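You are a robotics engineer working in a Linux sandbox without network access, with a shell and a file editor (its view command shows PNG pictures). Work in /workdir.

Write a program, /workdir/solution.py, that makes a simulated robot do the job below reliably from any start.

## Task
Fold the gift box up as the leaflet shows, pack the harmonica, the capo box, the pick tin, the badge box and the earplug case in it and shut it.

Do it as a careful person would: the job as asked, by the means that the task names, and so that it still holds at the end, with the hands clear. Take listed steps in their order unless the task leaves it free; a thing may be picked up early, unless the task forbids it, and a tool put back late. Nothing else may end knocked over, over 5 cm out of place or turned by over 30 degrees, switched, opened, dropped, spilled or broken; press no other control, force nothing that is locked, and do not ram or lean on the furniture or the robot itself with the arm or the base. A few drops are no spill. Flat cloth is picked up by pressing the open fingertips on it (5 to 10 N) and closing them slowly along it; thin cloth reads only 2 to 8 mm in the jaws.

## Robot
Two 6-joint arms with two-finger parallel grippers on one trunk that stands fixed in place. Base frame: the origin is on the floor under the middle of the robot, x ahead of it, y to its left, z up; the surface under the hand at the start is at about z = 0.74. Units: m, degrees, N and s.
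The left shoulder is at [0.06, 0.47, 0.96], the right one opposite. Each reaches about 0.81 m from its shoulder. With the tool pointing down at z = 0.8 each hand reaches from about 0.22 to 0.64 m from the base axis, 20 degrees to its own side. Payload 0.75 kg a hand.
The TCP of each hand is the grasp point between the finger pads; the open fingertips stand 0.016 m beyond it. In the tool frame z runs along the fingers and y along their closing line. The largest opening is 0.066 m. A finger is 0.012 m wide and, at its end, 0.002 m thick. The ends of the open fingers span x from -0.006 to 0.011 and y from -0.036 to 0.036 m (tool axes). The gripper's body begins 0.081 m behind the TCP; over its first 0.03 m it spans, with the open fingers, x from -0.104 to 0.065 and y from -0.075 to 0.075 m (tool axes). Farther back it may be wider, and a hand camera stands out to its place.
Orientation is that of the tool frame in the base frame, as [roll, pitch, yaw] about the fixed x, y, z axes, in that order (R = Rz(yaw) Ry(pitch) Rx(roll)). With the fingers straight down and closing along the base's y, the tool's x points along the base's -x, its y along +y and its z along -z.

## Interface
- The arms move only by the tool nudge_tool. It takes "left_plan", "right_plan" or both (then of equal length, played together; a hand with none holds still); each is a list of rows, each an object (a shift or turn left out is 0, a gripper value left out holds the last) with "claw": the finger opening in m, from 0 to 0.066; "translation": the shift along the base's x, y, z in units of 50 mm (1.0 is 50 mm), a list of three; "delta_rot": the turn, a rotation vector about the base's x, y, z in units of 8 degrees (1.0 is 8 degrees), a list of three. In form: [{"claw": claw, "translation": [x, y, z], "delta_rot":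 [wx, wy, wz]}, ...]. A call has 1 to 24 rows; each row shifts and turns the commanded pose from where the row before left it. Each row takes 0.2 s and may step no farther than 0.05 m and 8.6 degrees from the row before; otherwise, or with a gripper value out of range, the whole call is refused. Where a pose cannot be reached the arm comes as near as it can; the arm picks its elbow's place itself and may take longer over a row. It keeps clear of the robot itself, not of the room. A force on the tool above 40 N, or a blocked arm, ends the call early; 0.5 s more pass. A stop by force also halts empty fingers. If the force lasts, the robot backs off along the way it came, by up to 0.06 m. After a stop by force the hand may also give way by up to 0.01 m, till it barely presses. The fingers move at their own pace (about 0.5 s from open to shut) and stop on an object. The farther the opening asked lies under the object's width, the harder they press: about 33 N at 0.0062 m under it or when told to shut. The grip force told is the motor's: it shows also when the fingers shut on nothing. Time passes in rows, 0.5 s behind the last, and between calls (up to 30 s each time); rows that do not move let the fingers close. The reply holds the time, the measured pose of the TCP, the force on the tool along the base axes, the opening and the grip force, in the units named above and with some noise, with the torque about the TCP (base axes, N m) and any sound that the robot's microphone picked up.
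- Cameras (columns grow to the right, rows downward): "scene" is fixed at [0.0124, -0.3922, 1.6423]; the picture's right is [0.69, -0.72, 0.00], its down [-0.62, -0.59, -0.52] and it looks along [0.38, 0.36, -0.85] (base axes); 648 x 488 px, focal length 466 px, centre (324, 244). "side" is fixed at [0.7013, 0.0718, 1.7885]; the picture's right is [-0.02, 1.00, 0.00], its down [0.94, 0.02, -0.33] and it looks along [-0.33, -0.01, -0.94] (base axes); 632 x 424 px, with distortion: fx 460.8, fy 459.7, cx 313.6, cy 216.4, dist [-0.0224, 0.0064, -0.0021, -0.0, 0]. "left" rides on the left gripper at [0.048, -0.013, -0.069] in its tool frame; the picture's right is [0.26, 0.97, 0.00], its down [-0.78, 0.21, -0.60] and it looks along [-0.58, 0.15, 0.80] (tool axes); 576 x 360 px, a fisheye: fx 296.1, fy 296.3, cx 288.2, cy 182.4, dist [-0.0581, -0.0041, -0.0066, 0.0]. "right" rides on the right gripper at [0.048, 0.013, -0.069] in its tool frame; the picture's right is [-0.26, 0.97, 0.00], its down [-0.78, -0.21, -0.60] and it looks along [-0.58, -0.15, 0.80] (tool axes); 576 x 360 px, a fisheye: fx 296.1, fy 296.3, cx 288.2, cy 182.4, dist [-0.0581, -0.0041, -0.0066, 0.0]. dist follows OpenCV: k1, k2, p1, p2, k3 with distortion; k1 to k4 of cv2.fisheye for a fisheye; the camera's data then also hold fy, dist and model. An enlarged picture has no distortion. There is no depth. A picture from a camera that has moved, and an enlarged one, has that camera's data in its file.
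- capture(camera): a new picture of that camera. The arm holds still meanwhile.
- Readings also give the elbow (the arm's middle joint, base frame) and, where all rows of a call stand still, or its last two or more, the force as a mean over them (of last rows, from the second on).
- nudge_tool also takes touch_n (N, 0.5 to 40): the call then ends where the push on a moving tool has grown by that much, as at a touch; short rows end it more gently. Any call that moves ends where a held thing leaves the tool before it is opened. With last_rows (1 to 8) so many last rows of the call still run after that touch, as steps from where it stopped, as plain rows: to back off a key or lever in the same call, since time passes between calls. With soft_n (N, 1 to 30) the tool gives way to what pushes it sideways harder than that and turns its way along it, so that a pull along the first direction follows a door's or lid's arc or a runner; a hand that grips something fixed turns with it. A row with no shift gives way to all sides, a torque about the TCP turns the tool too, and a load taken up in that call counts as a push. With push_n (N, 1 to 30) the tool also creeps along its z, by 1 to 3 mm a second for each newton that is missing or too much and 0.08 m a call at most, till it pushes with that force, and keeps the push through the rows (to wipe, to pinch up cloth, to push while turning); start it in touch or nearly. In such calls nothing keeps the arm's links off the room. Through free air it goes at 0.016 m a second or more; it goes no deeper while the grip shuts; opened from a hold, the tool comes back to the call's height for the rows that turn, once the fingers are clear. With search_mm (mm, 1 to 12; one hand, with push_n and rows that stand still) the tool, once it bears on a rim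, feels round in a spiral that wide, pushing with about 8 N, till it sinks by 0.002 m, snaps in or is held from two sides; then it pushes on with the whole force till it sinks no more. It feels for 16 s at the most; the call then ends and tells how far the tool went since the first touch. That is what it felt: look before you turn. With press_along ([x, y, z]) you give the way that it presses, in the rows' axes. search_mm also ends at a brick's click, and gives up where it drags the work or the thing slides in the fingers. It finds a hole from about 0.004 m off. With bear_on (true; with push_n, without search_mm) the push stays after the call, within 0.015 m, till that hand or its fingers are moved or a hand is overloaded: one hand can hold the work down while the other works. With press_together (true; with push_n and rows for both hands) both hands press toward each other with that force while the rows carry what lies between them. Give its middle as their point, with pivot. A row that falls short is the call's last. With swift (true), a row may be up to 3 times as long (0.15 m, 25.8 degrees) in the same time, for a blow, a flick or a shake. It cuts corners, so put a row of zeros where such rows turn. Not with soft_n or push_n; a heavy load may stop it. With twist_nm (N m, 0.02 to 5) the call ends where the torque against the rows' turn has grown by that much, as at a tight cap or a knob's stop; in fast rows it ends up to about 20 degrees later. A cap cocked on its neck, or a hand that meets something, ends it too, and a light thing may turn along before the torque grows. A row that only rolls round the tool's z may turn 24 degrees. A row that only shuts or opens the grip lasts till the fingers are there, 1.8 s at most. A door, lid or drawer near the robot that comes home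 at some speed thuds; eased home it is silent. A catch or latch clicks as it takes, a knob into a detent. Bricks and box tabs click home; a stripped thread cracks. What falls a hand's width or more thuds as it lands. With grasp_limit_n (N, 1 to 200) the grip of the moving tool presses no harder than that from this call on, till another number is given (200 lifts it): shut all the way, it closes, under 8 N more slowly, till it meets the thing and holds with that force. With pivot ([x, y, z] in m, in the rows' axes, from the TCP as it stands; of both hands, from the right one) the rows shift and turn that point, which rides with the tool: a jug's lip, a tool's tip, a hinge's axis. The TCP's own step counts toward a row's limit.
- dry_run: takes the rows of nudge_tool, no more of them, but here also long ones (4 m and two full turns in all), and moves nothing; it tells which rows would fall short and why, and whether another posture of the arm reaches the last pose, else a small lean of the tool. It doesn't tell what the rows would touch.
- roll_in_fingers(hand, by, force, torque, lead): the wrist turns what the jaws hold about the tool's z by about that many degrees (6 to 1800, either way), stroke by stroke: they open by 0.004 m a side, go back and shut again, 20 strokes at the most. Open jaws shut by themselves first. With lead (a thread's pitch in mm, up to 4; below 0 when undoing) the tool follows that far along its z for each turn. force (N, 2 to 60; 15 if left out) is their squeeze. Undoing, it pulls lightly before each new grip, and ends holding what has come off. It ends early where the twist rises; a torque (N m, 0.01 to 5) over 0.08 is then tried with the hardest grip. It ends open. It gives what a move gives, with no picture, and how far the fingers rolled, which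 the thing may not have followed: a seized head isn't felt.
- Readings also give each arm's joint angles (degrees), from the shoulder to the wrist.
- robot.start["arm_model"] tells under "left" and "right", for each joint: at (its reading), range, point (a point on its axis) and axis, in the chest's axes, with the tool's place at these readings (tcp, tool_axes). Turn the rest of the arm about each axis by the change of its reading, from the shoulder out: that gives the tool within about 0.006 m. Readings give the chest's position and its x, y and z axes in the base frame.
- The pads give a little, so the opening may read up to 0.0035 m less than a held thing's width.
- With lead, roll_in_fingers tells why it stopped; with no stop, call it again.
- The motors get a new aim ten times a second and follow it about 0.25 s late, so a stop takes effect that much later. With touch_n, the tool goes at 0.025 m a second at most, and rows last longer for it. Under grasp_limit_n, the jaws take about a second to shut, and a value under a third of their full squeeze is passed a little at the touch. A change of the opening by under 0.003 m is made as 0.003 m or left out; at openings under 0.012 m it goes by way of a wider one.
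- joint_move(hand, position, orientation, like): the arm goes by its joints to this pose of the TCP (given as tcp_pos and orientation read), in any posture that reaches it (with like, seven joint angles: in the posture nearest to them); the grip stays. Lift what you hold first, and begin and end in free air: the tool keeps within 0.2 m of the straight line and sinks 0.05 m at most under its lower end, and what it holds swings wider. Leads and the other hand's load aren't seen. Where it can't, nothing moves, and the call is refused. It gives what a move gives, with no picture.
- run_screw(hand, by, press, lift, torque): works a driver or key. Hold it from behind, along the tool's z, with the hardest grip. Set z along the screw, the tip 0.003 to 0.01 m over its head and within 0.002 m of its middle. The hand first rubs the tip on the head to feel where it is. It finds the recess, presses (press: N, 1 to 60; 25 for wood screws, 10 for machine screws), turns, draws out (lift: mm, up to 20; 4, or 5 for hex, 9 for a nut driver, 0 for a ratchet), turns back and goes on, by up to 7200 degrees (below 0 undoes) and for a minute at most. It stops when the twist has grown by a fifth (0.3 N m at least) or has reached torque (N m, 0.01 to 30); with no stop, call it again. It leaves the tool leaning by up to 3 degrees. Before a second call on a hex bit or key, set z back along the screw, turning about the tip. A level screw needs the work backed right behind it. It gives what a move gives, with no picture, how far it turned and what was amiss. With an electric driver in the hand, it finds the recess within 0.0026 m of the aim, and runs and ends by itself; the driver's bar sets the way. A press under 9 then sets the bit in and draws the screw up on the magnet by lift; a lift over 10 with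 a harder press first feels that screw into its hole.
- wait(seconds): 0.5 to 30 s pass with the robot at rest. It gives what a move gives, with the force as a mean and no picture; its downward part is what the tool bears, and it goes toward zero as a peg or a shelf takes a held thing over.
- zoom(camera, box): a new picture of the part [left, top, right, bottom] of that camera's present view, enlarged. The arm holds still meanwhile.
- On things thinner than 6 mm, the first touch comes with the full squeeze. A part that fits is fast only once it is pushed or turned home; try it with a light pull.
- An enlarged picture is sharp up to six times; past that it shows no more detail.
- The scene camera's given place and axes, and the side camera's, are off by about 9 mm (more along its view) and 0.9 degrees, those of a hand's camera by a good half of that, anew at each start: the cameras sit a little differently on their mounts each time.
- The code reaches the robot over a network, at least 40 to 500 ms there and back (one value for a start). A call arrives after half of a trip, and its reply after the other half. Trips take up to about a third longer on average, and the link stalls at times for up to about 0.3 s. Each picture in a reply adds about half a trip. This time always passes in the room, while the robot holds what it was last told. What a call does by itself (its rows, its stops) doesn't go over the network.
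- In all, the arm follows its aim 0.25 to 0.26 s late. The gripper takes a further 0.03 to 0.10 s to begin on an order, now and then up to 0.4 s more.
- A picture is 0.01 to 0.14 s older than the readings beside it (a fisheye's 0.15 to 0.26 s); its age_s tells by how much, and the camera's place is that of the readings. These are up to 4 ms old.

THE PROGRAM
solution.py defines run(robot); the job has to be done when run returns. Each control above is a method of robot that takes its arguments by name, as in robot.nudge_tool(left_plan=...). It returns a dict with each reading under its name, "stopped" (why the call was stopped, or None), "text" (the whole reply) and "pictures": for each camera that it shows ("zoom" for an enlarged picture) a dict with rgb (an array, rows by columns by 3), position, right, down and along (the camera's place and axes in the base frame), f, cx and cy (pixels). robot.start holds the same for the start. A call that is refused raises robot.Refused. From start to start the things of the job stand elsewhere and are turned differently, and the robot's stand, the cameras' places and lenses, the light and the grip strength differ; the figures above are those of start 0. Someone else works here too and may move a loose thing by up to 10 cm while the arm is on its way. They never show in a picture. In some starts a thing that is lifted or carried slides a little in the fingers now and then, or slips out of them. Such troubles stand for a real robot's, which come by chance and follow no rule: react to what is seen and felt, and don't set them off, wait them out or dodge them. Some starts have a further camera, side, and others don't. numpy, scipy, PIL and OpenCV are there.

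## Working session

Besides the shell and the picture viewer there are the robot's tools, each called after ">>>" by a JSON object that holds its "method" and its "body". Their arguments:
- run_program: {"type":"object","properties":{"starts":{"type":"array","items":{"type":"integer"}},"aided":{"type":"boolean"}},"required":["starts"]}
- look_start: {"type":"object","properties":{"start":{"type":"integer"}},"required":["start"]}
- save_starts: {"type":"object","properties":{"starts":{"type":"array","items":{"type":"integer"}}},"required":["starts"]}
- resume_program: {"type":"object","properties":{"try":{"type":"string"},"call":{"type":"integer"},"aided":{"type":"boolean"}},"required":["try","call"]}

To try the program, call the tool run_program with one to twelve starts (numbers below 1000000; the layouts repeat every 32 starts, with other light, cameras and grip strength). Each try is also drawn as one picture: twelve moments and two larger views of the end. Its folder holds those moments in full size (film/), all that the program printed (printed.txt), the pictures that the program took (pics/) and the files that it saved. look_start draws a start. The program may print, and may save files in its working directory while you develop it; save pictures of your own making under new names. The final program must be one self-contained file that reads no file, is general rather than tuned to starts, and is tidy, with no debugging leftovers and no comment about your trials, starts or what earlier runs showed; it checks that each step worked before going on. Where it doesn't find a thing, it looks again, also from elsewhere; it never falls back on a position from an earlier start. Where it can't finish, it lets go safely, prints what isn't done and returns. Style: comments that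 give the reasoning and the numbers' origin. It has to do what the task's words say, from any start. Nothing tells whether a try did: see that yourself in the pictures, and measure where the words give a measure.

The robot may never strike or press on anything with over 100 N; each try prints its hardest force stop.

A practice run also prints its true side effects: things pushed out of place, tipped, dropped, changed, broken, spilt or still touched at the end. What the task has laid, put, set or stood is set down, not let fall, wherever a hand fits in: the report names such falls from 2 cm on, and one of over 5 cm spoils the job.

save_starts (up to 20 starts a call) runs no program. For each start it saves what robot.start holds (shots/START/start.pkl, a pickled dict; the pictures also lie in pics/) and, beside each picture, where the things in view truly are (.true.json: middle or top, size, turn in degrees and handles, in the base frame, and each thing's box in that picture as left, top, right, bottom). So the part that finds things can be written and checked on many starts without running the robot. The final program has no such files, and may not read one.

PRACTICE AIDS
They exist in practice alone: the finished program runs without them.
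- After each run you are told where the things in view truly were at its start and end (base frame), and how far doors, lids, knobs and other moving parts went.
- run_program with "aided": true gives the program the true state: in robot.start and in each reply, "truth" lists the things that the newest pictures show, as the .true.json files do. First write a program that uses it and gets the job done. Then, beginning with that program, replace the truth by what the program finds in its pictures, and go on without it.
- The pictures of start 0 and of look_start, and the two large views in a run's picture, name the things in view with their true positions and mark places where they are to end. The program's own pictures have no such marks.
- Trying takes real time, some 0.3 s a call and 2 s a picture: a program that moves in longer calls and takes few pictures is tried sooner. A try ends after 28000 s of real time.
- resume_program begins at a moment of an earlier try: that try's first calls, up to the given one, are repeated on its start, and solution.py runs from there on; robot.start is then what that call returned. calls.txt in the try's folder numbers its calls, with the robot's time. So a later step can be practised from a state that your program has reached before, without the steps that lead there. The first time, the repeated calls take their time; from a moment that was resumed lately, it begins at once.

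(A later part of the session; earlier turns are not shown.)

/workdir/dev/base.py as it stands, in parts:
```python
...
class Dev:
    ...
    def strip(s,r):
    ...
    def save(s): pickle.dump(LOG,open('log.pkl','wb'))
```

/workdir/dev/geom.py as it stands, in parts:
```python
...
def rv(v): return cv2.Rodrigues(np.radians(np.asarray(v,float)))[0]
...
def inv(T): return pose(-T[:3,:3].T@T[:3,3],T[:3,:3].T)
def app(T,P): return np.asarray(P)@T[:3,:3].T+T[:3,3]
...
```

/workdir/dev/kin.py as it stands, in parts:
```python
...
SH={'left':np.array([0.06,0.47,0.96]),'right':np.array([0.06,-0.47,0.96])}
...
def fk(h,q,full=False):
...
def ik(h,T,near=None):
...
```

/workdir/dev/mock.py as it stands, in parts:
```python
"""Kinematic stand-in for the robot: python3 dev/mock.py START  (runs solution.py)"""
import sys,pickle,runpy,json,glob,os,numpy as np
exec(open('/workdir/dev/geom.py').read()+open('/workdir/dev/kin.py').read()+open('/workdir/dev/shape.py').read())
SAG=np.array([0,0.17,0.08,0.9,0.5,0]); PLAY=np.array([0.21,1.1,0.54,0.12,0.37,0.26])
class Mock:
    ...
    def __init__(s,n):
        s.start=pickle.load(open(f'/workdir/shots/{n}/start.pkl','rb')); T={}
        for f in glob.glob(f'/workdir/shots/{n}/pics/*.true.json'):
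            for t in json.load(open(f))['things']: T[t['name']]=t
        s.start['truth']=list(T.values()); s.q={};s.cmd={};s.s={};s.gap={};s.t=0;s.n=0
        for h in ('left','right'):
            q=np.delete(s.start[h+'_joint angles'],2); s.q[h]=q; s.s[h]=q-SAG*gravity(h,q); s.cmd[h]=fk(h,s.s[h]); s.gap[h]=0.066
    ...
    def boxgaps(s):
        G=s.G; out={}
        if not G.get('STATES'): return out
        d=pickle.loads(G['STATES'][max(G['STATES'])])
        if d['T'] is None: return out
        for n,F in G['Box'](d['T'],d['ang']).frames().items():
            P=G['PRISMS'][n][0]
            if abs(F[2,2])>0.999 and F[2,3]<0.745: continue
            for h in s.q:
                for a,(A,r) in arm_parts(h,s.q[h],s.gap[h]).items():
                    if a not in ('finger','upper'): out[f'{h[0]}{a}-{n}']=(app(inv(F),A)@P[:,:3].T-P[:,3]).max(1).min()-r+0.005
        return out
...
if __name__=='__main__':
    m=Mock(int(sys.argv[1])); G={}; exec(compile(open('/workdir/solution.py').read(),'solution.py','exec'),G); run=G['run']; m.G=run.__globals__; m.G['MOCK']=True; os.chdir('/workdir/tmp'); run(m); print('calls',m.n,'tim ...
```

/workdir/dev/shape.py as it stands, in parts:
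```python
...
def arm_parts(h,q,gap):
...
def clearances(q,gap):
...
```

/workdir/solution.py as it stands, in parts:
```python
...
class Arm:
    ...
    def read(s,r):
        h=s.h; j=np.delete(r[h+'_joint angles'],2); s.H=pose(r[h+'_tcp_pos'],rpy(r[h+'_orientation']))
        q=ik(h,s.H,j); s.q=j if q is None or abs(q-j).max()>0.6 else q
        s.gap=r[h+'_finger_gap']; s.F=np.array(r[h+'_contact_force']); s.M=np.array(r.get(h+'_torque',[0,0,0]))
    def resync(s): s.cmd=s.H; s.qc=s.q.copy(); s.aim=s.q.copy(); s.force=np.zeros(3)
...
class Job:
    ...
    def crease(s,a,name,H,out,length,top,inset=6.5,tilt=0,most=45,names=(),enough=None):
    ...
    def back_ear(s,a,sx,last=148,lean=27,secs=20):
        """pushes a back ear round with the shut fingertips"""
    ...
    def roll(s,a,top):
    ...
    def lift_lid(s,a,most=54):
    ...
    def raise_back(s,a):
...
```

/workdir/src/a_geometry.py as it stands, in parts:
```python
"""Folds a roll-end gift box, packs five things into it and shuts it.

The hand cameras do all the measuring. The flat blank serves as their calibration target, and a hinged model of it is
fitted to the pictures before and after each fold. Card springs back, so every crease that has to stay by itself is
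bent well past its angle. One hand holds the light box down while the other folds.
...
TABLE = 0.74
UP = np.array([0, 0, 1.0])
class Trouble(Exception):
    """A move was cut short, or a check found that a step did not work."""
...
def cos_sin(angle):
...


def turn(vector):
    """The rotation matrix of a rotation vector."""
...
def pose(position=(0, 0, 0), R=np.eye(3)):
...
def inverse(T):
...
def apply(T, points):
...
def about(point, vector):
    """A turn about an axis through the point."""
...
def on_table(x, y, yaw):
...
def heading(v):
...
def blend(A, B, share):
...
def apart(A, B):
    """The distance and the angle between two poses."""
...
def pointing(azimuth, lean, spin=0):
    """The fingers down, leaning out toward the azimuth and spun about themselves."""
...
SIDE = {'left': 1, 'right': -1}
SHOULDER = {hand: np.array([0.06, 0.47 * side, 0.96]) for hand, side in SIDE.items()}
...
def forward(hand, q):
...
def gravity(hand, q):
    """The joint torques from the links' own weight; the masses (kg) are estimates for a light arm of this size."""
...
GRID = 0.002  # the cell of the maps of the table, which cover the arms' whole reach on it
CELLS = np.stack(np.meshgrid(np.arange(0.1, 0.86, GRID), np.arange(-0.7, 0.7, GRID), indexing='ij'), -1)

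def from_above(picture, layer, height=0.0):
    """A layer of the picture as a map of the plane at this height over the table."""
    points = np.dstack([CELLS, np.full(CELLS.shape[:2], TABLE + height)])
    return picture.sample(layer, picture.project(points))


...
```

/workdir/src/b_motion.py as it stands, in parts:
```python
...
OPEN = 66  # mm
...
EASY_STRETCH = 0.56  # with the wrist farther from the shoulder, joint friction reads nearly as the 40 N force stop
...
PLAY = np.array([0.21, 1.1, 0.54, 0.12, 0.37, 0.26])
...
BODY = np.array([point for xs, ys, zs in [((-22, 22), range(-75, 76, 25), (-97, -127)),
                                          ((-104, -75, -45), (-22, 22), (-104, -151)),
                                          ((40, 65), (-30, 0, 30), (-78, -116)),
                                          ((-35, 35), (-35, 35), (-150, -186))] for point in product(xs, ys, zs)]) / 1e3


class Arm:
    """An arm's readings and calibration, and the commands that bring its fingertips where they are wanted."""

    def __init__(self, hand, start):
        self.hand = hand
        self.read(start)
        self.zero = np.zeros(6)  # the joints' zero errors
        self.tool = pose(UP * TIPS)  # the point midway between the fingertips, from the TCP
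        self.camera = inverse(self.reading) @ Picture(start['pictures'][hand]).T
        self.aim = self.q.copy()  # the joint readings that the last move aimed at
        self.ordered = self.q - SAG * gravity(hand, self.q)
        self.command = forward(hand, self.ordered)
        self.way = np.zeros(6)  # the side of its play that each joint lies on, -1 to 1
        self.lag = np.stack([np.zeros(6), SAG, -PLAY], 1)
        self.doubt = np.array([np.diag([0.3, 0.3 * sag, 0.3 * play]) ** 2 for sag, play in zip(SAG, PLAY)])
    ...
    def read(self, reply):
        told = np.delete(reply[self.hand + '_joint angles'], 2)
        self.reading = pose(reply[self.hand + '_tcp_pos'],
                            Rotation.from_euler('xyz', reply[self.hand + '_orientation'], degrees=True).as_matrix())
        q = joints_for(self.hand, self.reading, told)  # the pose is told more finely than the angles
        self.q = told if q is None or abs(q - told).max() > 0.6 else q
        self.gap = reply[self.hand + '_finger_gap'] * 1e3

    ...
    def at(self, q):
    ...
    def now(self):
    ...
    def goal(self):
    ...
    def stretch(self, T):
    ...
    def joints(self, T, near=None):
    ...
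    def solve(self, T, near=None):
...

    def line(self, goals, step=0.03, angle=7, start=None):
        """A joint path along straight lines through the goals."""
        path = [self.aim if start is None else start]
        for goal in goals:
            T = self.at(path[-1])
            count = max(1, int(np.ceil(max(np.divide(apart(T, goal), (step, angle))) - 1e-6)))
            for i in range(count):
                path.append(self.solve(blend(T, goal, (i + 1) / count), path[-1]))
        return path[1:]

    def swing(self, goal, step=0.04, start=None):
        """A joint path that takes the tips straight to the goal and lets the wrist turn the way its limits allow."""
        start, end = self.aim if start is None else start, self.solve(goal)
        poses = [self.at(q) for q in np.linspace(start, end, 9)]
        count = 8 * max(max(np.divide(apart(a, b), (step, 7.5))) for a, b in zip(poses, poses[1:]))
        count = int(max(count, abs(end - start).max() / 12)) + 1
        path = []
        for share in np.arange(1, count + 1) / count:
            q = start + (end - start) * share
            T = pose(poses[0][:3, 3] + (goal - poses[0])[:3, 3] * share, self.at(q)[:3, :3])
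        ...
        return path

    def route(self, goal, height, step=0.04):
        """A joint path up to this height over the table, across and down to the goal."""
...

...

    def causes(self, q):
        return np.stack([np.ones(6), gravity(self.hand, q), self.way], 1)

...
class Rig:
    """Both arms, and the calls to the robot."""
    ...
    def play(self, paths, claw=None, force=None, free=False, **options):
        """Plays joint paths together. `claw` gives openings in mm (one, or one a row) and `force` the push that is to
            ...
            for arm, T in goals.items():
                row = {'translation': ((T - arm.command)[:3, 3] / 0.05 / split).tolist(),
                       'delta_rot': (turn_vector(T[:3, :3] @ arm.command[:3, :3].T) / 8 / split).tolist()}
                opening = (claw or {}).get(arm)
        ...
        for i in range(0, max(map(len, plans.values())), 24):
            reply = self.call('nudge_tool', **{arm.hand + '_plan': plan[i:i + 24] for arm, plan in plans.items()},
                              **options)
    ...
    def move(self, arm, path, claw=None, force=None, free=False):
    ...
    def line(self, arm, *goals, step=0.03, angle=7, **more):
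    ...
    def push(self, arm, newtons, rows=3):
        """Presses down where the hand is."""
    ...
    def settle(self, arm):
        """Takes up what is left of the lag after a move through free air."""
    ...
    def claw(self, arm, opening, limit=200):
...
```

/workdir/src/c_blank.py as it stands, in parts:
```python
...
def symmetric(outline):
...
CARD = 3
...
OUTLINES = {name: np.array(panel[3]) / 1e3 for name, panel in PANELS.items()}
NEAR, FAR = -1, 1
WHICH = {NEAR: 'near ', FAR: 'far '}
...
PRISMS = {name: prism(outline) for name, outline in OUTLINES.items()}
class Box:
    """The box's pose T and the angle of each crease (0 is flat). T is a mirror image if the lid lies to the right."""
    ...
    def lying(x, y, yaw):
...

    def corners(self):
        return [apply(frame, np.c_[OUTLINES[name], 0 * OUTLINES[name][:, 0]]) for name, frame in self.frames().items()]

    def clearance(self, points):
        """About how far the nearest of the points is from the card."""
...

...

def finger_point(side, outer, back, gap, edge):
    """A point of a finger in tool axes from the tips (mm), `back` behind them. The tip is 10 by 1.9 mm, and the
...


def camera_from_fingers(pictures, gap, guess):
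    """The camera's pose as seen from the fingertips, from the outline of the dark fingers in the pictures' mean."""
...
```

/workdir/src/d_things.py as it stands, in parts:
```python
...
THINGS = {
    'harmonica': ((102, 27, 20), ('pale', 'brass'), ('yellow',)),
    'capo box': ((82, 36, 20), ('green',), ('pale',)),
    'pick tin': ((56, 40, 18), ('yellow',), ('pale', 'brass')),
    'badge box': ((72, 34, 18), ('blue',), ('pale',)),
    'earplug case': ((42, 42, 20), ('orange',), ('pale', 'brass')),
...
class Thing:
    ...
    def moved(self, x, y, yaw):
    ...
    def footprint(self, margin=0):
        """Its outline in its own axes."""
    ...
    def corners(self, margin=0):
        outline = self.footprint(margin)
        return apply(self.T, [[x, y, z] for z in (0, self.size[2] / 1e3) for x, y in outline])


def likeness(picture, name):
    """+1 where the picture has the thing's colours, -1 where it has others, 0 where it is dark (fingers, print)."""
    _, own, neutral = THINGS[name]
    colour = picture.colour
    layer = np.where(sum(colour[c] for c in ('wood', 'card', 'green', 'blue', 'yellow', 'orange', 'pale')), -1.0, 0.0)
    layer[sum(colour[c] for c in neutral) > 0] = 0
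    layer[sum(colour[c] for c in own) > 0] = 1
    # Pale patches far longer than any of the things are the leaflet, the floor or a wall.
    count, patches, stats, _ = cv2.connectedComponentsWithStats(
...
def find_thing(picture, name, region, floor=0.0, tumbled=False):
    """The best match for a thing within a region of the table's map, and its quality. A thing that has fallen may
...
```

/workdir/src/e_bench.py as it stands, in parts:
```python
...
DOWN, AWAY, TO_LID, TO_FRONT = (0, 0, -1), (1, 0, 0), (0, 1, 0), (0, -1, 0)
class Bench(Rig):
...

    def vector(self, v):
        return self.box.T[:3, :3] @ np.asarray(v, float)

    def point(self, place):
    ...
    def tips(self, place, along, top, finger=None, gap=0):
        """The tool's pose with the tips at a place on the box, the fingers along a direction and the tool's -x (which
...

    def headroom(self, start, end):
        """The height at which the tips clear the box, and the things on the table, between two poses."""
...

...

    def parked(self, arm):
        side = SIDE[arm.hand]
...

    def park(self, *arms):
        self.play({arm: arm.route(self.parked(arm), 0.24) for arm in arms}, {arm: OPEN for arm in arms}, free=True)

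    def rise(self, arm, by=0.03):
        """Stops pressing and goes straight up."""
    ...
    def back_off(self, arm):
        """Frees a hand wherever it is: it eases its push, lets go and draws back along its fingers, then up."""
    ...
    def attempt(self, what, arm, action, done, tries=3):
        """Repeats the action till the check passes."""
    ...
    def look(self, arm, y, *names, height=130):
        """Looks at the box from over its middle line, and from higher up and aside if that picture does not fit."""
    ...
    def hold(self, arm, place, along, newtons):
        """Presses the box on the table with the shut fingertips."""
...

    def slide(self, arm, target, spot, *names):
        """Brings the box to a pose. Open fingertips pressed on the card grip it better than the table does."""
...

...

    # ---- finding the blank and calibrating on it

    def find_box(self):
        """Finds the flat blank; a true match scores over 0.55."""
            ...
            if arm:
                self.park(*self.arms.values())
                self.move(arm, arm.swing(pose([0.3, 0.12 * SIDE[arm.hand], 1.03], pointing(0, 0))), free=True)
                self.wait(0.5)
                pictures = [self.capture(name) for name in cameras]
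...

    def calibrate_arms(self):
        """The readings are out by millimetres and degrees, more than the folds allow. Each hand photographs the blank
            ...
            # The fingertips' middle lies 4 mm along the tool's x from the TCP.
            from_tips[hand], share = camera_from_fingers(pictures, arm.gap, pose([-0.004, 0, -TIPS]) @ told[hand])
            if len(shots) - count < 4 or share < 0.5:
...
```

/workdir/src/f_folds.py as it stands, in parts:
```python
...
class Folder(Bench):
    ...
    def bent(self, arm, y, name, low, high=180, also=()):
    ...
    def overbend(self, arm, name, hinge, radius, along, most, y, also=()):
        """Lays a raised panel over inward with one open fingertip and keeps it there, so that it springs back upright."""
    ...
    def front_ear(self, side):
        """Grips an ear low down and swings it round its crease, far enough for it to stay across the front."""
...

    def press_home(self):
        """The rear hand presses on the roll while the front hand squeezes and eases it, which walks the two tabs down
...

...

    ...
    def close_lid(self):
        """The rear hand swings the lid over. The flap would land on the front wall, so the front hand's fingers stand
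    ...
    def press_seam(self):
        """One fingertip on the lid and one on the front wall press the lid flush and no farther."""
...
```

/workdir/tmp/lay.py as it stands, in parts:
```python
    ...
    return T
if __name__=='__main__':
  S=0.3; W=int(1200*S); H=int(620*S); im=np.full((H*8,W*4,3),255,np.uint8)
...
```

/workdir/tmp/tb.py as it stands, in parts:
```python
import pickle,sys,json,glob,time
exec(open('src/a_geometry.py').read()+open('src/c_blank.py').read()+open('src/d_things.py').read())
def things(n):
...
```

```bash
cd /workdir; python3 - <<'EOF'
import re
p='src/b_motion.py'; s=open(p).read()
a=s.index('    def route(self, goal, height'); b=s.index('    def causes')
s=s[:a]+s[b:]
s=s.replace('''    def line(self, goals, step=0.03, angle=7, start=None):
        """A joint path along straight lines through the goals."""
        path = [self.aim if start is None else start]''','''    def line(self, goals, step=0.03, angle=7):
        """A joint path along straight lines through the goals."""
        path = [self.aim]''')
s=s.replace('''    def swing(self, goal, step=0.04, start=None):''','''    def swing(self, goal, step=0.04):''').replace('''start, end = self.aim if start is None else start, self.solve(goal)''','''start, end = self.aim, self.solve(goal)''')
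s=s.replace('''for point in product(xs, ys, zs)]) / 1e3

''','''for point in product(xs, ys, zs)]) / 1e3


def finger_point(side, outer, back, gap, edge):
    """A point of a finger in tool axes from the tips (mm), `back` behind them. The tip is 10 by 1.9 mm, and the
    slopes are those of its four faces as the hand camera shows them."""
    x = 5 + 0.18 * back if edge > 0 else -5 - 0.376 * back
    return np.array([x, side * (gap / 2 + (1.9 + 0.47 * back if outer else 0.106 * back)), -back])


def gripper(gap):
    """Points all over the gripper at this opening."""
    fingers = [finger_point(side, outer, back, gap, edge)
               for side, outer, back, edge in product((1, -1), (0, 1), range(0, 61, 6), (1, -1))]
    return np.r_[np.array(fingers) / 1e3, BODY]

''')
open(p,'w').write(s)

p='src/c_blank.py'; s=open(p).read()
a=s.index('def finger_point'); b=s.index('def camera_from_fingers')
s=s[:a]+s[b:]
a=s.index('    def corners(self):'); b=s.index('    def clearance')
s=s[:a]+'''    def outlines(self):
        return [apply(frame, np.c_[OUTLINES[name], 0 * OUTLINES[name][:, 0]]) for name, frame in self.frames().items()]

    def relief(self):
        """A map of how high the card reaches within 24 mm of each cell."""
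        heights = np.zeros(CELLS.shape[:2], 'f')
        for name, frame in self.frames().items():
            rim = apply(frame, PRISMS[name][1][:, :3])
            points = np.concatenate(np.linspace(rim, rim.mean(0), 8))
            np.maximum.at(heights, cells(points), points[:, 2])
        return cv2.dilate(heights, cv2.getStructuringElement(cv2.MORPH_ELLIPSE, (25, 25)))

'''+s[b:]
open(p,'w').write(s)

p='src/a_geometry.py'; s=open(p).read()
s=s.replace('''def from_above(picture''','''def cells(points):
    index = np.clip(np.round((np.asarray(points)[..., :2] - CELLS[0, 0]) / GRID), 0, np.array(CELLS.shape[:2]) - 1)
    return tuple(np.moveaxis(index.astype('i'), -1, 0))


def painted(polygons, margin=0):
    """A map of the polygons, widened by a margin in mm."""
    mask = np.zeros(CELLS.shape[:2], np.uint8)
    for polygon in polygons:
        cv2.fillPoly(mask, [np.array(cells(polygon)).T[:, ::-1].copy()], 1)
    return cv2.dilate(mask, cv2.getStructuringElement(cv2.MORPH_ELLIPSE, (2 * int(margin / GRID / 1e3) + 1,) * 2)) > 0


def from_above(picture''')
open(p,'w').write(s)

p='src/d_things.py'; s=open(p).read()
s=s.replace('''for x, y in outline])

''','''for x, y in outline])

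    def outline(self, margin=0):
        return self.corners(margin)[:len(self.footprint())]

    def clearance(self, points):
        x, y, z = abs(apply(inverse(self.T), points)).T
        beyond = [np.hypot(x, y) - self.size[0] / 2e3] if self.round else [x - self.size[0] / 2e3, y - self.size[1] / 2e3]
        return np.max([*beyond, z - self.size[2] / 1e3], 0).min()

''',1)
open(p,'w').write(s)

p='src/e_bench.py'; s=open(p).read()
a=s.index('    def headroom'); b=s.index('    def parked')
s=s[:a]+'''    def lifted(self, poses, height=0.0):
        """The poses raised to this height at least, and so that the open gripper is 25 mm over the card around it."""
        relief, hand = self.box.relief(), gripper(OPEN)
        lifts = [max((relief[cells(points)] + 0.025 - points[:, 2]).max(), TABLE + height - T[2, 3], 0)
                 for T in poses for points in [apply(T, hand)]]
        return [pose(UP * max(lifts[max(i - 1, 0):i + 2])) @ T for i, T in enumerate(poses)]

    def route(self, arm, goal, height=0.12):
        """A joint path up, across and down to the goal."""
        poses = [arm.at(q) for q in (arm.aim, *arm.swing(goal, 0.035))]
        return arm.line([*self.lifted(poses, height), goal], step=0.04, angle=10)

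    def go(self, arm, goal, claw=None, height=0.12):
        if claw is not None and abs(arm.gap - claw) > 2:
            self.claw(arm, claw)
        self.move(arm, self.route(arm, goal, height), free=True)

'''+s[b:]
s=s.replace('''        self.play({arm: arm.route(self.parked(arm), 0.24) for arm in arms}, {arm: OPEN for arm in arms}, free=True)''',
'''        paths = {arm: self.route(arm, self.parked(arm)) for arm in arms if apart(arm.goal(), self.parked(arm))[0] > 0.01}
        if paths:
            self.play(paths, free=True)''')
a=s.index('    def slide(self'); b=s.index('    # ---- finding')
s=s[:a]+'''    def slide(self, arm, target, *names):
        """Brings the box to a pose. Open fingertips pressed on the card grip it better than the table does. The rear
        hand takes it by the flat lid and the front hand by the floor."""
        spot, seen_from = (np.array([0, 160, 2]), 130) if arm is self.rear else (np.array([0, 5, 2]), -130)

        def drag():
            start, halfway = self.box.T, blend(self.box.T, target, 0.5)
            place = apply(halfway, spot / 1e3)
            for lean in range(0, 41, 5):
                held = inverse(halfway) @ pose(place, pointing(heading(place - SHOULDER[arm.hand]), lean))
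                if max(arm.stretch(T @ held) for T in (start, target)) < EASY_STRETCH - 0.015:
                    break
            self.go(arm, pose(UP * 0.01) @ start @ held, OPEN)
            self.line(arm, start @ held, step=0.005)
            arm.contact = np.zeros(3)
            self.push(arm, 8)
            # The table's friction, about half of the push, would bend the arm back by a centimetre.
            way = (target @ held - start @ held)[:3, 3]
            path = arm.line([blend(start, target, share) @ held for share in (0.25, 0.5, 0.75, 1)], 0.008, 2.5)
            self.move(arm, path[:2], force=4 * way / max(np.linalg.norm(way), 0.02) - 8 * UP)
            self.move(arm, path[2:] + [path[-1]])
            self.move(arm, [arm.aim] * 2, force=-6 * UP)
            self.rise(arm, 0.02)
            self.box.T = target

        def there():
            distance, angle = apart(self.box.T, target)
            return distance < 0.014 and angle < 3.5

        def seen_there():
            self.look(arm, seen_from, *names)
            return there()

        if not there():
            self.park(self.other(arm))
            self.attempt('slide the box', arm, drag, seen_there, tries=4)

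'''+s[b:]
s=s.replace('''    def vector(self, v):''','''    def other(self, arm):
        return self.rear if arm is self.front else self.front

    def vector(self, v):''')
s=s.replace('''        self.park(*self.arms.values())
        for hand, arm in self.arms.items():
            side, pictures, count''','''        self.park(*self.arms.values())
        for hand, arm in self.arms.items():
            side, pictures, count''')
s=s.replace('camera_from_fingers(pictures, arm.gap, ','camera_from_fingers(pictures, arm.gap / 1e3, ')
open(p,'w').write(s)
EOF
cat > src/g_carry.py <<'EOF'
# -------------------------------------------------------------------------------------------------- moving the things

GRIP_HEIGHT = 0.007  # the fingers touch with their ends, so this holds a thing about at its middle
GRIP = 12  # N: ample for 100 g, and light enough for a carton
FOUND = 0.52  # a true match scores over 0.55 and a false one under 0.47


class Carrier(Folder):
    """Finding the things, and carrying them."""

    def __init__(self, robot):
        super().__init__(robot)
        self.things, self.fallen = {}, set()
        self.wood = np.zeros(CELLS.shape[:2], bool)  # where bare table has been seen
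        self.taken = np.zeros(CELLS.shape[:2], bool)  # where the box and the hands need the table

    def nearest_arm(self, xy):
        return self.arms['left' if xy[1] > 0.02 * self.box.T[1, 1] else 'right']

    def view_of(self, arm, xy, distance):
        """A picture of a spot on the table from this far behind the fingertips."""
        target = np.r_[xy, TABLE + 0.01]
        leans = (pose(target, pointing(heading(target - SHOULDER[arm.hand]), lean)) for lean in range(0, 41, 5))
        poses = (self.lifted([T @ pose((0.2 * distance + 0.02, 0, -distance))])[0] for T in leans)
        self.park(self.other(arm))
        self.go(arm, next((T for T in poses if arm.stretch(T) < EASY_STRETCH), self.parked(arm)), OPEN, height=0.07)
        picture = self.view(arm)
        self.wood |= from_above(picture, picture.colour['wood']) > 0.5
        return picture

    def spot(self, picture, name, xy, radius, enough=FOUND):
        """Looks for a thing around a spot and notes where it is."""
        thing, quality = find_thing(picture, name, np.linalg.norm(CELLS - xy, axis=2) < radius,
                                    tumbled=name in self.fallen)
        if quality > enough:
            self.things[name] = thing
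        return quality > enough

    def survey(self, *names):
        """Looks over the table, part by part, till all these things are found."""
        missing = set(names)
        for x, y in ((0.45, 0.38), (0.36, 0.42), (0.56, 0.36), (0.48, 0.5), (0.4, 0.1)):
            for side in (-1, 1):
                if missing:
                    xy = np.array([x, y * side])
                    picture = self.view_of(self.nearest_arm(xy), xy, 0.22)
                    missing -= {name for name in missing if self.spot(picture, name, xy, 0.3)}
        if missing:
            raise Trouble(f'cannot find the {" or the ".join(sorted(missing))}')

    def seek(self, name):
        """Finds a thing from close by. It may have been moved or have slipped, so the search widens."""
        for _ in range(4):
            xy = self.things[name].xy
            arm = self.nearest_arm(xy)
            if self.spot(self.view_of(arm, xy, 0.08), name, xy, 0.09):
                if np.linalg.norm(self.things[name].xy - xy) < 0.03:
                    return
            elif not self.spot(self.view_of(arm, xy, 0.2), name, xy, 0.25):
                self.survey(name)
        raise Trouble(f'cannot make out the {name}')

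    def strain(self, arm, T, gap, name):
        """What speaks against a pose of the hand: a long reach, a wrist near its limit and a touch on anything."""
        q = arm.joints(T)
        if q is None or arm.stretch(T) > EASY_STRETCH + 0.02:
            return np.inf
        points = apply(T, gripper(gap))
        room = min(self.box.clearance(points), apply(T, BODY)[:, 2].min() - TABLE - 0.03,
                   *(thing.clearance(points) for thing in self.things.values() if thing.name != name))
        return (1e3 * max(arm.stretch(T) - EASY_STRETCH + 0.02, 0) + 5e3 * max(0.003 - room, 0)
                + 0.03 * abs(q[5]) + 0.5 * max(abs(q[5]) - 140, 0) + 0.5 * max(20 - abs(q[4]), 0))

    def plan(self, arm, thing, places):
        """The least strained way to grip a thing across its width and set it on one of the places (pose, cost). The
        hand may lean along the thing, the same at both ends, and come a little askew, as the jaws square it up."""
        spins = range(0, 360, 15) if thing.round else (0, 180)
        skews = (0,) if thing.round else (0, -12, 12)
        best = (np.inf, None, None, None)
        for lean in range(-30, 41, 10):
            def hand(T, spin):
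                return T @ pose(UP * GRIP_HEIGHT, pointing(spin, lean))

            picks = [(self.strain(arm, T, min(thing.size[1] + 22, OPEN), thing.name) + abs(skew), T)
                     for spin, skew in product(spins, skews) for T in [hand(thing.T, spin + skew)]]
            puts = [(self.strain(arm, T, thing.size[1] + 8, thing.name) + cost, T, place)
                    for (place, cost), spin in product(places, spins) for T in [hand(place, spin)]]
            if puts:
                pick, put = (min(options, key=lambda option: option[0]) for options in (picks, puts))
                best = min(best, (pick[0] + put[0] + 0.2 * abs(lean), pick[1], *put[1:]), key=lambda option: option[0])
        return best

    def carry(self, arm, thing, pick, put, place, into_box):
        """Picks a thing up, carries it low and sets it down."""
        width = thing.size[1]
        self.park(self.other(arm))
        self.go(arm, pose(UP * 0.025) @ pick, min(width + 22, OPEN), height=0.05)
        self.settle(arm)
        self.line(arm, pick, step=0.008, free=True)
        self.settle(arm)
        self.claw(arm, 0, limit=GRIP)
        if not width - 5 < arm.gap < width + 3:
            raise Trouble(f'the {thing.name} is not between the fingers')
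        try:
            self.go(arm, self.lifted([put], 0.045)[0], height=0.045)
            before = self.box.T
            if into_box and self.locate(arm):
                put, place = (self.box.T @ inverse(before) @ T for T in (put, place))
            self.line(arm, pose(UP * 0.012) @ put, step=0.012, free=True)
            self.settle(arm)
            self.line(arm, put, step=0.004)
            if arm.gap < width - 5:
                raise Trouble(f'the {thing.name} has slipped out')
        except Trouble:
            self.wait(1)
            if arm.gap < width - 5:
                self.fallen.add(thing.name)
                self.things[thing.name] = thing.moved(*arm.now()[:2, 3], thing.yaw)
            else:
                self.go(arm, pick, height=0.045)  # back to where it came from, rather than letting it fall
            raise
        self.claw(arm, width + 8)
        self.things[thing.name] = thing.moved(*place[:2, 3], heading(place[:, 0]))
        self.line(arm, self.lifted([put], 0.05)[0], step=0.012)

    def pull(self, arm, thing):
        """Draws a thing that is too far to grip 8 cm nearer, with the shut fingertips pressed on its top."""
        azimuth = heading(thing.xy - SHOULDER[arm.hand][:2])
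        away = np.r_[cos_sin(azimuth), 0]
        touch = pose(apply(thing.T, UP * (thing.size[2] + 3) / 1e3), pointing(azimuth, 42))
        self.go(arm, pose(UP * 0.015) @ touch, 0, height=0.06)
        self.settle(arm)
        self.line(arm, touch, step=0.005)
        arm.contact = np.zeros(3)
        self.push(arm, 5)
        self.line(arm, pose(-0.08 * away) @ touch, step=0.008)
        self.rise(arm)
        self.things[thing.name] = thing.moved(*thing.xy - 0.075 * away[:2], thing.yaw)

    def free_spots(self, thing):
        """The nearest spots of bare table where a thing, lying along x, is out of the way and easy to grip."""
        others = painted([other.outline() for other in self.things.values() if other.name != thing.name], 4)
        bare = cv2.morphologyEx((self.wood | painted([thing.outline()], 12)).astype(np.uint8), cv2.MORPH_CLOSE,
                                np.ones((7, 7), np.uint8)) > 0
        fits = np.ones(CELLS.shape[:2], bool)
        for free, room in ((bare, (30, 30)), (~others, (24, 56)), (~self.taken, (12, 12))):
            kernel = np.ones(((thing.size[:2] + room) / GRID / 1e3).astype('i'), np.uint8)
            fits &= cv2.erode(free.astype(np.uint8), kernel) > 0
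        spots = CELLS[::10, ::10][fits[::10, ::10]]
        spots = spots[(spots[:, 0] > 0.3) & (np.linalg.norm(abs(spots) - SHOULDER['left'][:2], axis=1) < 0.54)]
        distances = np.linalg.norm(spots - thing.xy, axis=1)
        return [(pose(UP * 0.001) @ on_table(*spots[i], 0), 100 * distances[i]) for i in distances.argsort()[:6]]

    def bring(self, name, there, places_in_box=None):
        """Moves a thing till it is seen to be there: into the box if one grip serves both ends, else to a free spot."""
        for _ in range(7):
            self.seek(name)
            thing = self.things[name]
            if there(thing):
                return
            arm = self.nearest_arm(thing.xy)
            direct = self.plan(arm, thing, places_in_box(thing) if places_in_box else [])
            plan = direct if direct[0] < 90 else self.plan(arm, thing, self.free_spots(thing))
            try:
                if plan[0] < 150:
                    self.carry(arm, thing, *plan[1:], into_box=plan is direct)
                else:
                    self.pull(arm, thing)
            except Trouble as trouble:
                print(f'move the {name}: {trouble}')
                self.back_off(arm)
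        raise Trouble(f'could not move the {name}')
EOF
cat > src/h_job.py <<'EOF'
# ------------------------------------------------------------------------------------------------------------ the job

# Where each thing lies in the box, with its length along x (mm), and how far the hand leans toward the lid to keep the
# wedge of its fingers off the nearest wall. This leaves a finger's room between them, and room for wings and flap.
PLACES = {'harmonica': (-32, -42, 15), 'capo box': (42, 41, -13), 'pick tin': (55, -16, 0),
          'badge box': (-45, 42, -13), 'earplug case': (-25, -1, 0)}
# The table that the hands sweep around the box while they fold it (mm).
ELBOW_ROOM = symmetric([(75, -350), (75, -175), (185, -175), (185, 300), (110, 300), (110, 360)])


class Job(Carrier):
    """The steps of the job."""

    def station(self, x=0.39, y=-0.06):
        """The box square to the robot. At the default place both arms reach all that they have to fold."""
        side = np.sign(self.box.T[1, 1])
        return pose(UP * (self.box.T[2, 3] - TABLE)) @ Box.lying(x, y * side, 90 - 90 * side).T

    def find_all(self):
        self.find_box()
        self.calibrate_arms()
        self.survey(*THINGS)
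        # To raise a near panel, a finger has to stand on the table 0.16 m this side of the box's middle. The table is
        # known to begin no farther off than the blank does.
        self.outer = self.station(np.clip(np.concatenate(self.box.outlines())[:, 0].min() + 0.16, 0.39, 0.45))

    def make_room(self):
        sweep = [Box(blend(self.box.T, self.outer, share)) for share in np.linspace(0, 1, 12)]
        self.taken = painted([outline for box in sweep for outline in box.outlines()], 15) | painted(
            [apply(T, np.c_[ELBOW_ROOM, np.zeros(len(ELBOW_ROOM))] / 1e3) for T in (self.outer, self.station())])

        def clear(thing):
            return not (painted([thing.outline()]) & self.taken).any()

        for name in THINGS:
            if not clear(self.things[name]):
                self.bring(name, clear)
        self.park(self.front)
        self.look(self.rear, 130)

    def raise_sides(self):
        front, rear = self.front, self.rear
        self.slide(rear, self.outer)
        self.park(rear)
        self.crease(front, 'near side', (-90, -30, 0), (-1, 0, 0), 53, TO_LID)
        self.slide(rear, self.station(), 'near side')
        self.park(rear)
        self.crease(front, 'far side', (90, -40, 0), AWAY, 53, TO_LID, ['near side'], tilt=8)
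        # The inner wall's edge is lifted a little now, while a finger can still pin the card: the roll starts under it.
        self.crease(front, 'inner', (0, -131.4, 0), TO_FRONT, 52, AWAY, ['near side', 'far side'], slightly=True)
        self.slide(rear, self.station(), 'near side', 'far side')
        self.hold(rear, (0, 100, 0), (0, -0.6, -1), 20)
        for side in (NEAR, FAR):
            ears = [WHICH[side] + 'front ear', WHICH[side] + 'back ear']
            self.box.angle.update(dict.fromkeys(ears, -30))  # they meet the card as the side goes over, and bend back
            self.overbend(front, WHICH[side] + 'side', (96.5 * side, -15, 0), 48, (0, 0.15, -1), 168, -130, ears)

    def fold_front_ears(self):
        self.front_ear(NEAR)
        self.front_ear(FAR)

    def roll_front_wall(self):
        def action():
            self.hold(self.rear, (0, 50, 0), (0, -0.6, -1), 20)
            self.look(self.front, -170, 'inner', *(['front', 'top'] if self.box.angle['front'] else []), height=110)
            try:
                self.roll()
                self.press_home()
            finally:
                if self.box.angle['front'] < 90:
                    self.claw(self.front, OPEN)  # or the springing wall would cling to the fingers and lift the box
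                    self.rise(self.front, 0.08)

        self.attempt('lock the front wall', self.front, action, lambda: self.box.angle['front'] == 90)
        for side in (NEAR, FAR):
            self.box.angle.update({WHICH[side] + 'side': 90, WHICH[side] + 'front ear': 90})

    def fold_back_ears(self):
        front = self.front
        self.line(front, self.tips((3, -71, 12), DOWN, AWAY), angle=4)  # it holds the box by the roll
        self.claw(front, 0)
        front.contact = np.zeros(3)
        self.push(front, 10)
        self.look(self.rear, 130, 'near back ear', 'far back ear')
        self.back_ear(NEAR)
        self.back_ear(FAR)
        self.push(front, 0)
        self.claw(front, 30)
        self.rise(front, 0.07)
        self.park(front)

    def fold_wings_and_flap(self):
        """These need the table under the lid, so they are creased before the back wall goes up."""
        rear = self.rear
        self.slide(rear, self.outer)
        self.crease(rear, 'near wing', (-85.3, 217, 0), (-1, 0, 0), 45, TO_FRONT)
        self.slide(rear, self.station(), 'near wing')
        self.crease(rear, 'far wing', (85.3, 217, 0), AWAY, 45, TO_FRONT, ['near wing'])
        self.crease(rear, 'flap', (0, 266.2, 0), TO_LID, 45, AWAY, ['near wing', 'far wing'], most=25)
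        self.slide(rear, self.station(), 'near wing', 'far wing')
        self.hold(self.front, (0, 45, 0), (0, 0.35, -1), 20)
        for side in (NEAR, FAR):
            self.overbend(rear, WHICH[side] + 'wing', (91.8 * side, 215, 0), 38, (0, -0.1, -1), 157, 240)

    def raise_back_wall(self):
        def action():
            self.hold(self.front, (0, -25, 0), DOWN, 18)
            if self.box.angle['back'] < 18:
                self.lift_lid()
            self.raise_back()
            self.rise(self.front, 0.07)

        def raised():
            self.park(self.rear)
            return self.bent(self.front, -100, 'back', 35, also=['lid'])

        self.attempt('raise the back wall', self.rear, action, raised)
        self.slide(self.front, self.station(0.38, 0), 'back', 'lid')  # both hands reach into it there

    def pack(self, name):
        x, y, lean = PLACES[name]

        def places(thing):
            flat = pose(self.point((x, y, CARD + 1)), turn(UP * heading(self.vector(AWAY))))
            axis = np.cross(UP, self.vector(TO_LID))
            return [(pose(UP * thing.size[1] / 2e3 * abs(cos_sin(angle)[1])) @ about(flat[:3, 3], axis * angle) @ flat,
                     0.3 * abs(angle - lean)) for angle in (lean - 6, lean, lean + 6)]

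        def inside(thing):
            corners = self.local(thing.outline())
            return abs(corners[:, 0]).max() < 89 and -61 < corners[:, 1].min() and corners[:, 1].max() < 70

        self.bring(name, inside, places)

    def shut(self):
        def action():
            if self.box.angle['lid'] < 80:
                self.close_lid()
                self.look(self.front, -130, 'lid')
            if self.box.angle['lid'] > 80:
                self.press_seam()

        def flush():  # from the near side, the lid's far edge stands out against the table
            self.park(self.rear)
            place = np.array([-130, -50, 130])
            self.go(self.front, self.tips(place, DOWN, AWAY), OPEN)
            return self.locate(self.front, 'back', 'lid') and self.box.angle['back'] + self.box.angle['lid'] > 177

        self.park(self.rear)
        self.look(self.front, -100, 'back', 'lid')
        self.attempt('shut the lid', self.rear, action, flush)
        self.park(self.front)

    def steps(self):
        return [('find the box and the things', self.find_all), ('make room', self.make_room),
                ('raise the sides', self.raise_sides), ('fold the front ears in', self.fold_front_ears),
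                ('roll the front wall over', self.roll_front_wall), ('fold the back ears in', self.fold_back_ears),
                ('fold the wings and the flap', self.fold_wings_and_flap), ('raise the back wall', self.raise_back_wall),
                *((f'pack the {name}', lambda name=name: self.pack(name)) for name in THINGS), ('shut the box', self.shut)]


def run(robot):
    job = Job(robot)
    steps = job.steps()
    for i, (what, step) in enumerate(steps):
        try:
            step()
        except Trouble as trouble:
            print(f'Stopped: {trouble}. Not done: {"; ".join(what for what, _ in steps[i:])}.')
            for arm in job.arms.values():
                job.back_off(arm)
            return
    print('The box is folded, packed and shut.')
EOF
cat > dev/hook.py <<'EOF'


# ================================================================================================ development hook
import pickle, io, sys, traceback
np.set_printoptions(precision=1, suppress=True, linewidth=200)
RESUME = None
QUIET = False


class Spy:
    def __init__(s, robot):
        s.robot, s.start, s.Refused, s.n, s.truth, s.log, s.said = robot, robot.start, robot.Refused, 0, {}, [], {}
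        s.note(robot.start)

    def note(s, r):
        for t in r.get('truth', []):
            s.truth[t['name']] = dict(t, n=s.n)

    def __getattr__(s, name):
        def call(**kw):
            r = getattr(s.robot, name)(**kw)
            s.n += 1
            s.note(r)
            odd = [l[:130] for l in r['text'].split('\n') if l and not l.startswith(('left_', 'right_', 'time', 'chest', 'taken', 'left joints', 'right joints')) and 'times; it has' not in l and 'stops so far' not in l]
            if odd:
                print(s.n, '!!', odd)
            f, stack = sys._getframe(1), []
            while f:
                if f.f_code.co_name not in ('call', 'play', 'move', 'wrapped', '<lambda>', 'attempt'):
                    stack.append(f'{f.f_code.co_name}:{f.f_lineno}')
                if f.f_code.co_name == 'run': break
                f = f.f_back
            s.log.append(dict(n=s.n, name=name, stack=stack[:-1], time=r.get('time'), text=odd, truth=r.get('truth'), F={h: r.get(h + '_contact_force') for h in SIDE}))
            return r
        return call


def dump(job):
    class P(pickle.Pickler):
        def persistent_id(s, o):
            if o is job.robot: return 'robot'
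            if isinstance(o, type) and globals().get(o.__name__) is o and o.__name__ in ('Job', 'Arm', 'Box', 'Thing'): return o.__name__
    f = io.BytesIO(); P(f).dump((job, job.robot.n, job.robot.truth)); import zlib; return zlib.compress(f.getvalue(), 1)


def load(data, spy):
    import zlib
    class U(pickle.Unpickler):
        def persistent_load(s, o): return spy if o == 'robot' else globals()[o]
    job, spy.n, spy.truth = U(io.BytesIO(zlib.decompress(data))).load()
    return job


def true_angles(spy, fresh=True):
    swap = {'left': 'near', 'right': 'far'}
    if abs(spy.truth.get('gift box', {}).get('yaw', 0)) > 90: swap = {'left': 'far', 'right': 'near'}
    out = {}
    for n, t in spy.truth.items():
        if 'now' in t and (t['n'] == spy.n or not fresh):
            w = [swap.get(x, x) for x in n[9:].split() if x != 'wall']
            out[' '.join(x for x in w if x != 'lid' or len(w) == 1)] = t['now']
    return out


def spy_on():
    call0, fit0, find0 = Rig.call, fit_box, find_thing

    def call(self, name, **kw):
        try:
            return call0(self, name, **kw)
        finally:
            L = self.robot.log
            if L and 'arms' not in L[-1] and getattr(self, 'box', None):
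                L[-1]['arms'] = {h: dict(at=self.local(a.now()[:3, 3]), err=(a.now() - a.goal())[:3, 3] * 1e3, gap=a.gap, force=a.force, q=a.q, T=a.now(), cam=forward(h, a.q + a.zero) @ a.camera) for h, a in self.arms.items()}
                L[-1]['box'] = (self.box.T, dict(self.box.angle)); L[-1]['hands'] = [k[:-5] for k in kw if k.endswith('_plan')]; L[-1]['angles'] = true_angles(self.robot)
    Rig.call = call

    def fit(box, picture, names, anchor):
        b, share = fit0(box, picture, names, anchor); t = SPY.truth.get('gift box'); A = true_angles(SPY, False)
        off = '' if not t else f"off {(b.T[:2, 3] - t['centre'][:2]) * 1e3} {(heading(b.T[:, 1]) - 90 - t['yaw'] + 180) % 360 - 180:.1f}"
        SPY.log[-1]['fit'] = f"fit {share:.2f} moved {(b.T - box.T)[:2, 3] * 1e3} {off} " + ' '.join(f"{n}:{b.angle[n]:.0f}" + (f'({A[n]:.0f})' if n in A else '') for n in names)
        if share <= 0.6: print(SPY.n, SPY.log[-1]['fit'])
        return b, share

    def find(picture, name, *a, **k):
        thing, q = find0(picture, name, *a, **k); t = SPY.truth.get(name)
        off = '' if not t else f"off {(thing.xy - t['centre'][:2]) * 1e3} {(thing.yaw - t['yaw'] + 90) % 180 - 90:.0f}"
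        SPY.log[-1]['fit'] = SPY.log[-1].get('fit', '') + f" | {name} {q:.2f} " + (f"{thing.xy * 1e3} {off}" if q > 0.3 else '')
        return thing, q
    globals().update(fit_box=fit, find_thing=find)


def run(robot):
    global SPY
    SPY = spy = Spy(robot); spy_on(); states = {}
    if RESUME:
        saved = pickle.load(open(f'/workdir/runs/{RESUME[0]}/states.pkl', 'rb')); first = RESUME[1]
        job = load(saved[first][1], spy)
        if type(robot).__name__ == 'Mock': robot.adopt(job)
    else:
        job, first = Job(spy), 0
    if type(robot).__name__ == 'Mock': robot.job = job
    try:
        for i, (what, step) in enumerate(job.steps()):
            if first <= i < (RESUME[2] if RESUME and len(RESUME) > 2 else globals().get('LAST', 99)):
                states[i] = (spy.n, dump(job)); QUIET or print(f'[{i}@{spy.n}]', end=' ')
                step()
        states[i + 1] = (spy.n, dump(job))
        print('DONE', spy.n)
    except Trouble as e:
        print('TROUBLE', what, spy.n, e)
    except Exception:
        print(traceback.format_exc()[-900:])
    finally:
        pickle.dump(states, open('states.pkl', 'wb')); pickle.dump(spy.log, open('log.pkl', 'wb'))
EOF
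cat > mk.sh <<'EOF'
#!/bin/bash
# mk.sh final | mk.sh [python line appended after the hook]
cd /workdir
python3 - "$@" <<'PY'
import sys,glob
s='\n\n\n'.join(open(f).read().strip('\n') for f in sorted(glob.glob('src/*.py')))+'\n'
if sys.argv[1:]!=['final']: s+=open('dev/hook.py').read()+'\n'.join(sys.argv[1:])+'\n'
open('solution.py','w').write(s)
PY
EOF
cat > dev/mock2.py <<'EOF'
"""Kinematic stand-in: python3 dev/mock2.py START... (runs solution.py with vision patched out)"""
import sys,pickle,json,glob,os,numpy as np
exec(open('/workdir/dev/geom.py').read()+open('/workdir/dev/kin.py').read()+open('/workdir/dev/shape.py').read())
SAG=np.array([0,0.17,0.08,0.9,0.5,0]); PLAY=np.array([0.21,1.1,0.54,0.12,0.37,0.26])
FAST=os.environ.get('FAST')
def frames():
    f=sys._getframe(1)
    while f: yield f; f=f.f_back
def local(fn,var):
    return next((f.f_locals.get(var) for f in frames() if f.f_code.co_name==fn),None)
class Mock:
    class Refused(Exception): pass
    def __init__(s,n):
        s.start=pickle.load(open(f'/workdir/shots/{n}/start.pkl','rb')); s.T=T={}
        for f in glob.glob(f'/workdir/shots/{n}/pics/*.true.json'):
            for t in json.load(open(f))['things']: T[t['name']]=t
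        s.q={};s.cmd={};s.s={};s.gap={};s.t=0;s.n=0;s.pics=0;s.low=[];s.worst={}
        for h in ('left','right'):
            q=np.delete(s.start[h+'_joint angles'],2); s.q[h]=q; s.s[h]=q-SAG*gravity(h,q); s.cmd[h]=fk(h,s.s[h]); s.gap[h]=0.066
    def adopt(s,job):
        for h,a in job.arms.items(): s.gap[h]=a.gap/1e3; s.cmd[h]=a.command; s.q[h]=a.q; s.s[h]=a.q-SAG*gravity(h,a.q)
    def reply(s,text=''):
        s.n+=1; r={'stopped':None,'text':text,'pictures':{},'time':s.t}
        for h,q in s.q.items():
            T=fk(h,q); r.update({h+'_tcp_pos':T[:3,3].tolist(),h+'_orientation':Rot.from_matrix(T[:3,:3]).as_euler('xyz',degrees=True).tolist(),h+'_joint angles':np.insert(q,2,0).tolist(),h+'_finger_gap':s.gap[h],h+'_contact_force':[0,0,0]})
        return r
    def grip(s,w,names):
        if 'claw' in names and 'strokes' in names and w<0.045:
            return 0.003 if local('claw','limit')==16 else (58,50,45,3)[local('strokes','stroke')]/1e3
        if 'claw' in names and w==0:
            if 'carry' in names and 'go' not in names: return local('carry','width')/1e3-0.001
            if 'go' not in names: return 0.003
        if 'roll' in names and w==0.006: return 0.009
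        return w
    def nudge_tool(s,left_plan=None,right_plan=None,**kw):
        names=[f.f_code.co_name for f in frames()]; job=s.job
        where='/'.join([n for n in names if n not in ('call','play','move','line','attempt','action','nudge_tool','<lambda>','frames','run','<module>','<listcomp>','main')][::-1][:3])
        for i in range(len(left_plan or right_plan)):
          for h,P in (('left',left_plan),('right',right_plan)):
            for row in (P or [])[i:i+1]:
                t=np.array(row.get('translation',[0,0,0]))*0.05; w=np.array(row.get('delta_rot',[0,0,0]))*8
                assert np.linalg.norm(t)<=0.05 and np.linalg.norm(w)<=8.6 and len(P)<=24
                C=s.cmd[h]=pose(s.cmd[h][:3,3]+t,rv(w)@s.cmd[h][:3,:3]); qc=ik(h,C,s.q[h])
                assert qc is not None, 'mock: out of reach '+where
                s.s[h]=np.clip(s.s[h],qc-PLAY,qc+PLAY); s.q[h]=s.s[h]+SAG*gravity(h,s.q[h])
                if 'claw' in row: s.gap[h]=s.grip(row['claw'],names)
                P=np.concatenate([v[0] for k,v in arm_parts(h,s.q[h],s.gap[h]).items()]); P=P[P[:,2]<0.768]
                if len(P) and not {'bring','drag'}&set(names): s.low.append(job.local(P)[::3,:2])
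          found={}
          if not FAST: found={k:v*1e3 for k,v in {**clearances(s.q,s.gap),**s.boxgaps()}.items() if v<0.008}
          for h,q in s.q.items():
              if abs(q[4])<12: found[h+' q5']=abs(q[4])
              r=np.linalg.norm(fk(h,q,True)[2][4]-SH[h])
              if r>0.565: found[h+' r']=-r*1e3
          for k,v in found.items(): d=s.worst.setdefault(where,{}); d[k]=min(d.get(k,99),round(v))
        s.t+=0.5+0.2*len(left_plan or right_plan); return s.reply('heard: click, click' if 'press_home' in names and 'claw' in names and not job.clicks else '')
    def boxgaps(s):
        G=s.G; out={}
        if not s.job.box: return out
        parts={h:arm_parts(h,s.q[h],s.gap[h]) for h in s.q}
        for n,F in s.job.box.frames().items():
            P=G['PRISMS'][n][0]
            if abs(F[2,2])>0.999 and F[2,3]<0.745: continue
            for h in s.q:
                for a,(A,r) in parts[h].items():
                    if a not in ('finger','upper'): out[f'{h[0]}{a}-{n}']=(app(inv(F),A)@P[:,:3].T-P[:,3]).max(1).min()-r
        return out
    def wait(s,seconds): s.t+=seconds; return s.reply()
    def capture(s,camera): s.n+=1; s.pics+=1; return {'text':'','stopped':None,'pictures':{camera:s.start['pictures'][camera]}}
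def main(n):
    m=Mock(n); G={}; exec(compile(open('/workdir/solution.py').read(),'solution.py','exec'),G); m.G=G; Job=G['Job']; t=m.T['gift box']
    def calib(self):
        self.box=G['Box'].lying(*t['centre'][:2],t['yaw']); self.park(*self.arms.values()); self.wood[:]=(G['CELLS'][...,0]>0.25)&(abs(G['CELLS'][...,1])<0.59)&(G['CELLS'][...,0]<0.72)
    def spot(self,picture,name,xy,radius,**k):
        if name not in self.things:
            i=m.T.get(name,{'centre':[0.5,0.45],'yaw':0})
            if np.linalg.norm(xy-i['centre'][:2])>radius: return False
            self.things[name]=G['Thing'](name,*i['centre'][:2],i['yaw'])
        return True
    def locate(self,arm,*names): self.wait(0.5); m.pics+=1; return True
    def view(self,arm):
        self.wait(0.5); m.pics+=1; return PIC
    PIC=G['Picture'](m.start['pictures']['left']); PIC.colour['wood'][:]=False
    Job.calibrate_arms=calib; Job.spot=spot; Job.locate=locate; Job.view=view; G['QUIET']=True
    plan0,pull0=Job.plan,Job.pull
    def plan(self,arm,thing,places):
        r=plan0(self,arm,thing,places)
        if places: print(f'{thing.name[:4]}{">box" if len(places)==3 else ""}:{r[0]:.0f}',end=' ')
        return r
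    Job.plan=plan; Job.pull=lambda *a:(print('PULL',end=' '),pull0(*a))
    os.chdir('/workdir/tmp'); print(n,end=' '); G['run'](m); print('   calls',m.n,'pics',m.pics,'time',round(m.t))
    for k,v in m.worst.items():
        if not FAST or min(v.values())<-575: print('    ',k,v)
    if m.low: np.save('low.npy',np.concatenate(m.low))
if __name__=='__main__':
    for n in sys.argv[1:]: main(int(n))
EOF
./mk.sh; time python3 dev/mock2.py 23
```

```text
23 harm:8 badg:6 214 !! ['heard: click, click']
harm>box:16 capo>box:22 pick>box:17 badg>box:9 earp>box:3 DONE 535
   calls 535 pics 50 time 1060
     raise_sides/crease/strokes {'rbar-table': -2, 'right r': -574, 'rfish-far side': 5, 'rfish-far front ear': 1}
     raise_sides/crease/land {'right r': -586}
     raise_sides/crease {'right r': -573}
     raise_sides/crease/rise {'right r': -578}
     raise_sides/crease/bent {'right r': -584}
     raise_sides/overbend/go {'right r': -574}
     roll_front_wall/press_home/push {'lfish-near side': 2}
     roll_front_wall/press_home/rise {'lfish-near side': 7}
     fold_back_ears/back_ear {'Ld405-Rmotor': 8}
     fold_wings_and_flap/crease/strokes {'lbar-table': 3}
     fold_wings_and_flap/crease/land {'left r': -567}
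     fold_wings_and_flap/crease/bent {'left r': -565}
     fold_wings_and_flap/hold/push {'rbar-top': 2, 'rbar-inner': 2, 'rbar-front': 8}
     fold_wings_and_flap/overbend/go {'rbar-front': 8, 'rbar-top': 2, 'rbar-inner': 2}
     fold_wings_and_flap/overbend {'rbar-front': 8, 'rbar-top': 2, 'rbar-inner': 2}
     fold_wings_and_flap/overbend/rise {'rbar-front': 8, 'rbar-top': 2, 'rbar-inner': 2}
     fold_wings_and_flap/overbend/upright {'rbar-front': 8, 'rbar-top': 2, 'rbar-inner': 2}
     raise_back_wall/hold/rise {'rbar-front': 5, 'rbar-top': 1, 'rbar-inner': 1}
     raise_back_wall/lift_lid/go {'lfish-flap': 3}
     raise_back_wall/lift_lid/claw {'lfish-flap': 2}
     raise_back_wall/raise_back {'lfish-flap': -1, 'lmotor-flap': 0, 'lfish-lid': 0, 'lwrist-flap': -2, 'lbar-flap': 4}
     raise_back_wall/slide/drag {'rfish-front': 5, 'rfish-top': 5, 'rfish-inner': 6, 'rfish-near side': 6, 'rbar-near wing': 5}
     pack/bring/seek {'rd405-leaflet': -2, 'right r': -565}
     pack/bring/carry {'rd405-leaflet': -27, 'rfinger-leaflet': -2, 'rbar-leaflet': -12, 'rd405-platform': 1, 'rd405-near side': 4}
     shut/close_lid/lower {'lfish-lid': 2}
real	0m35.580s
user	0m35.337s
sys	0m0.340s
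```

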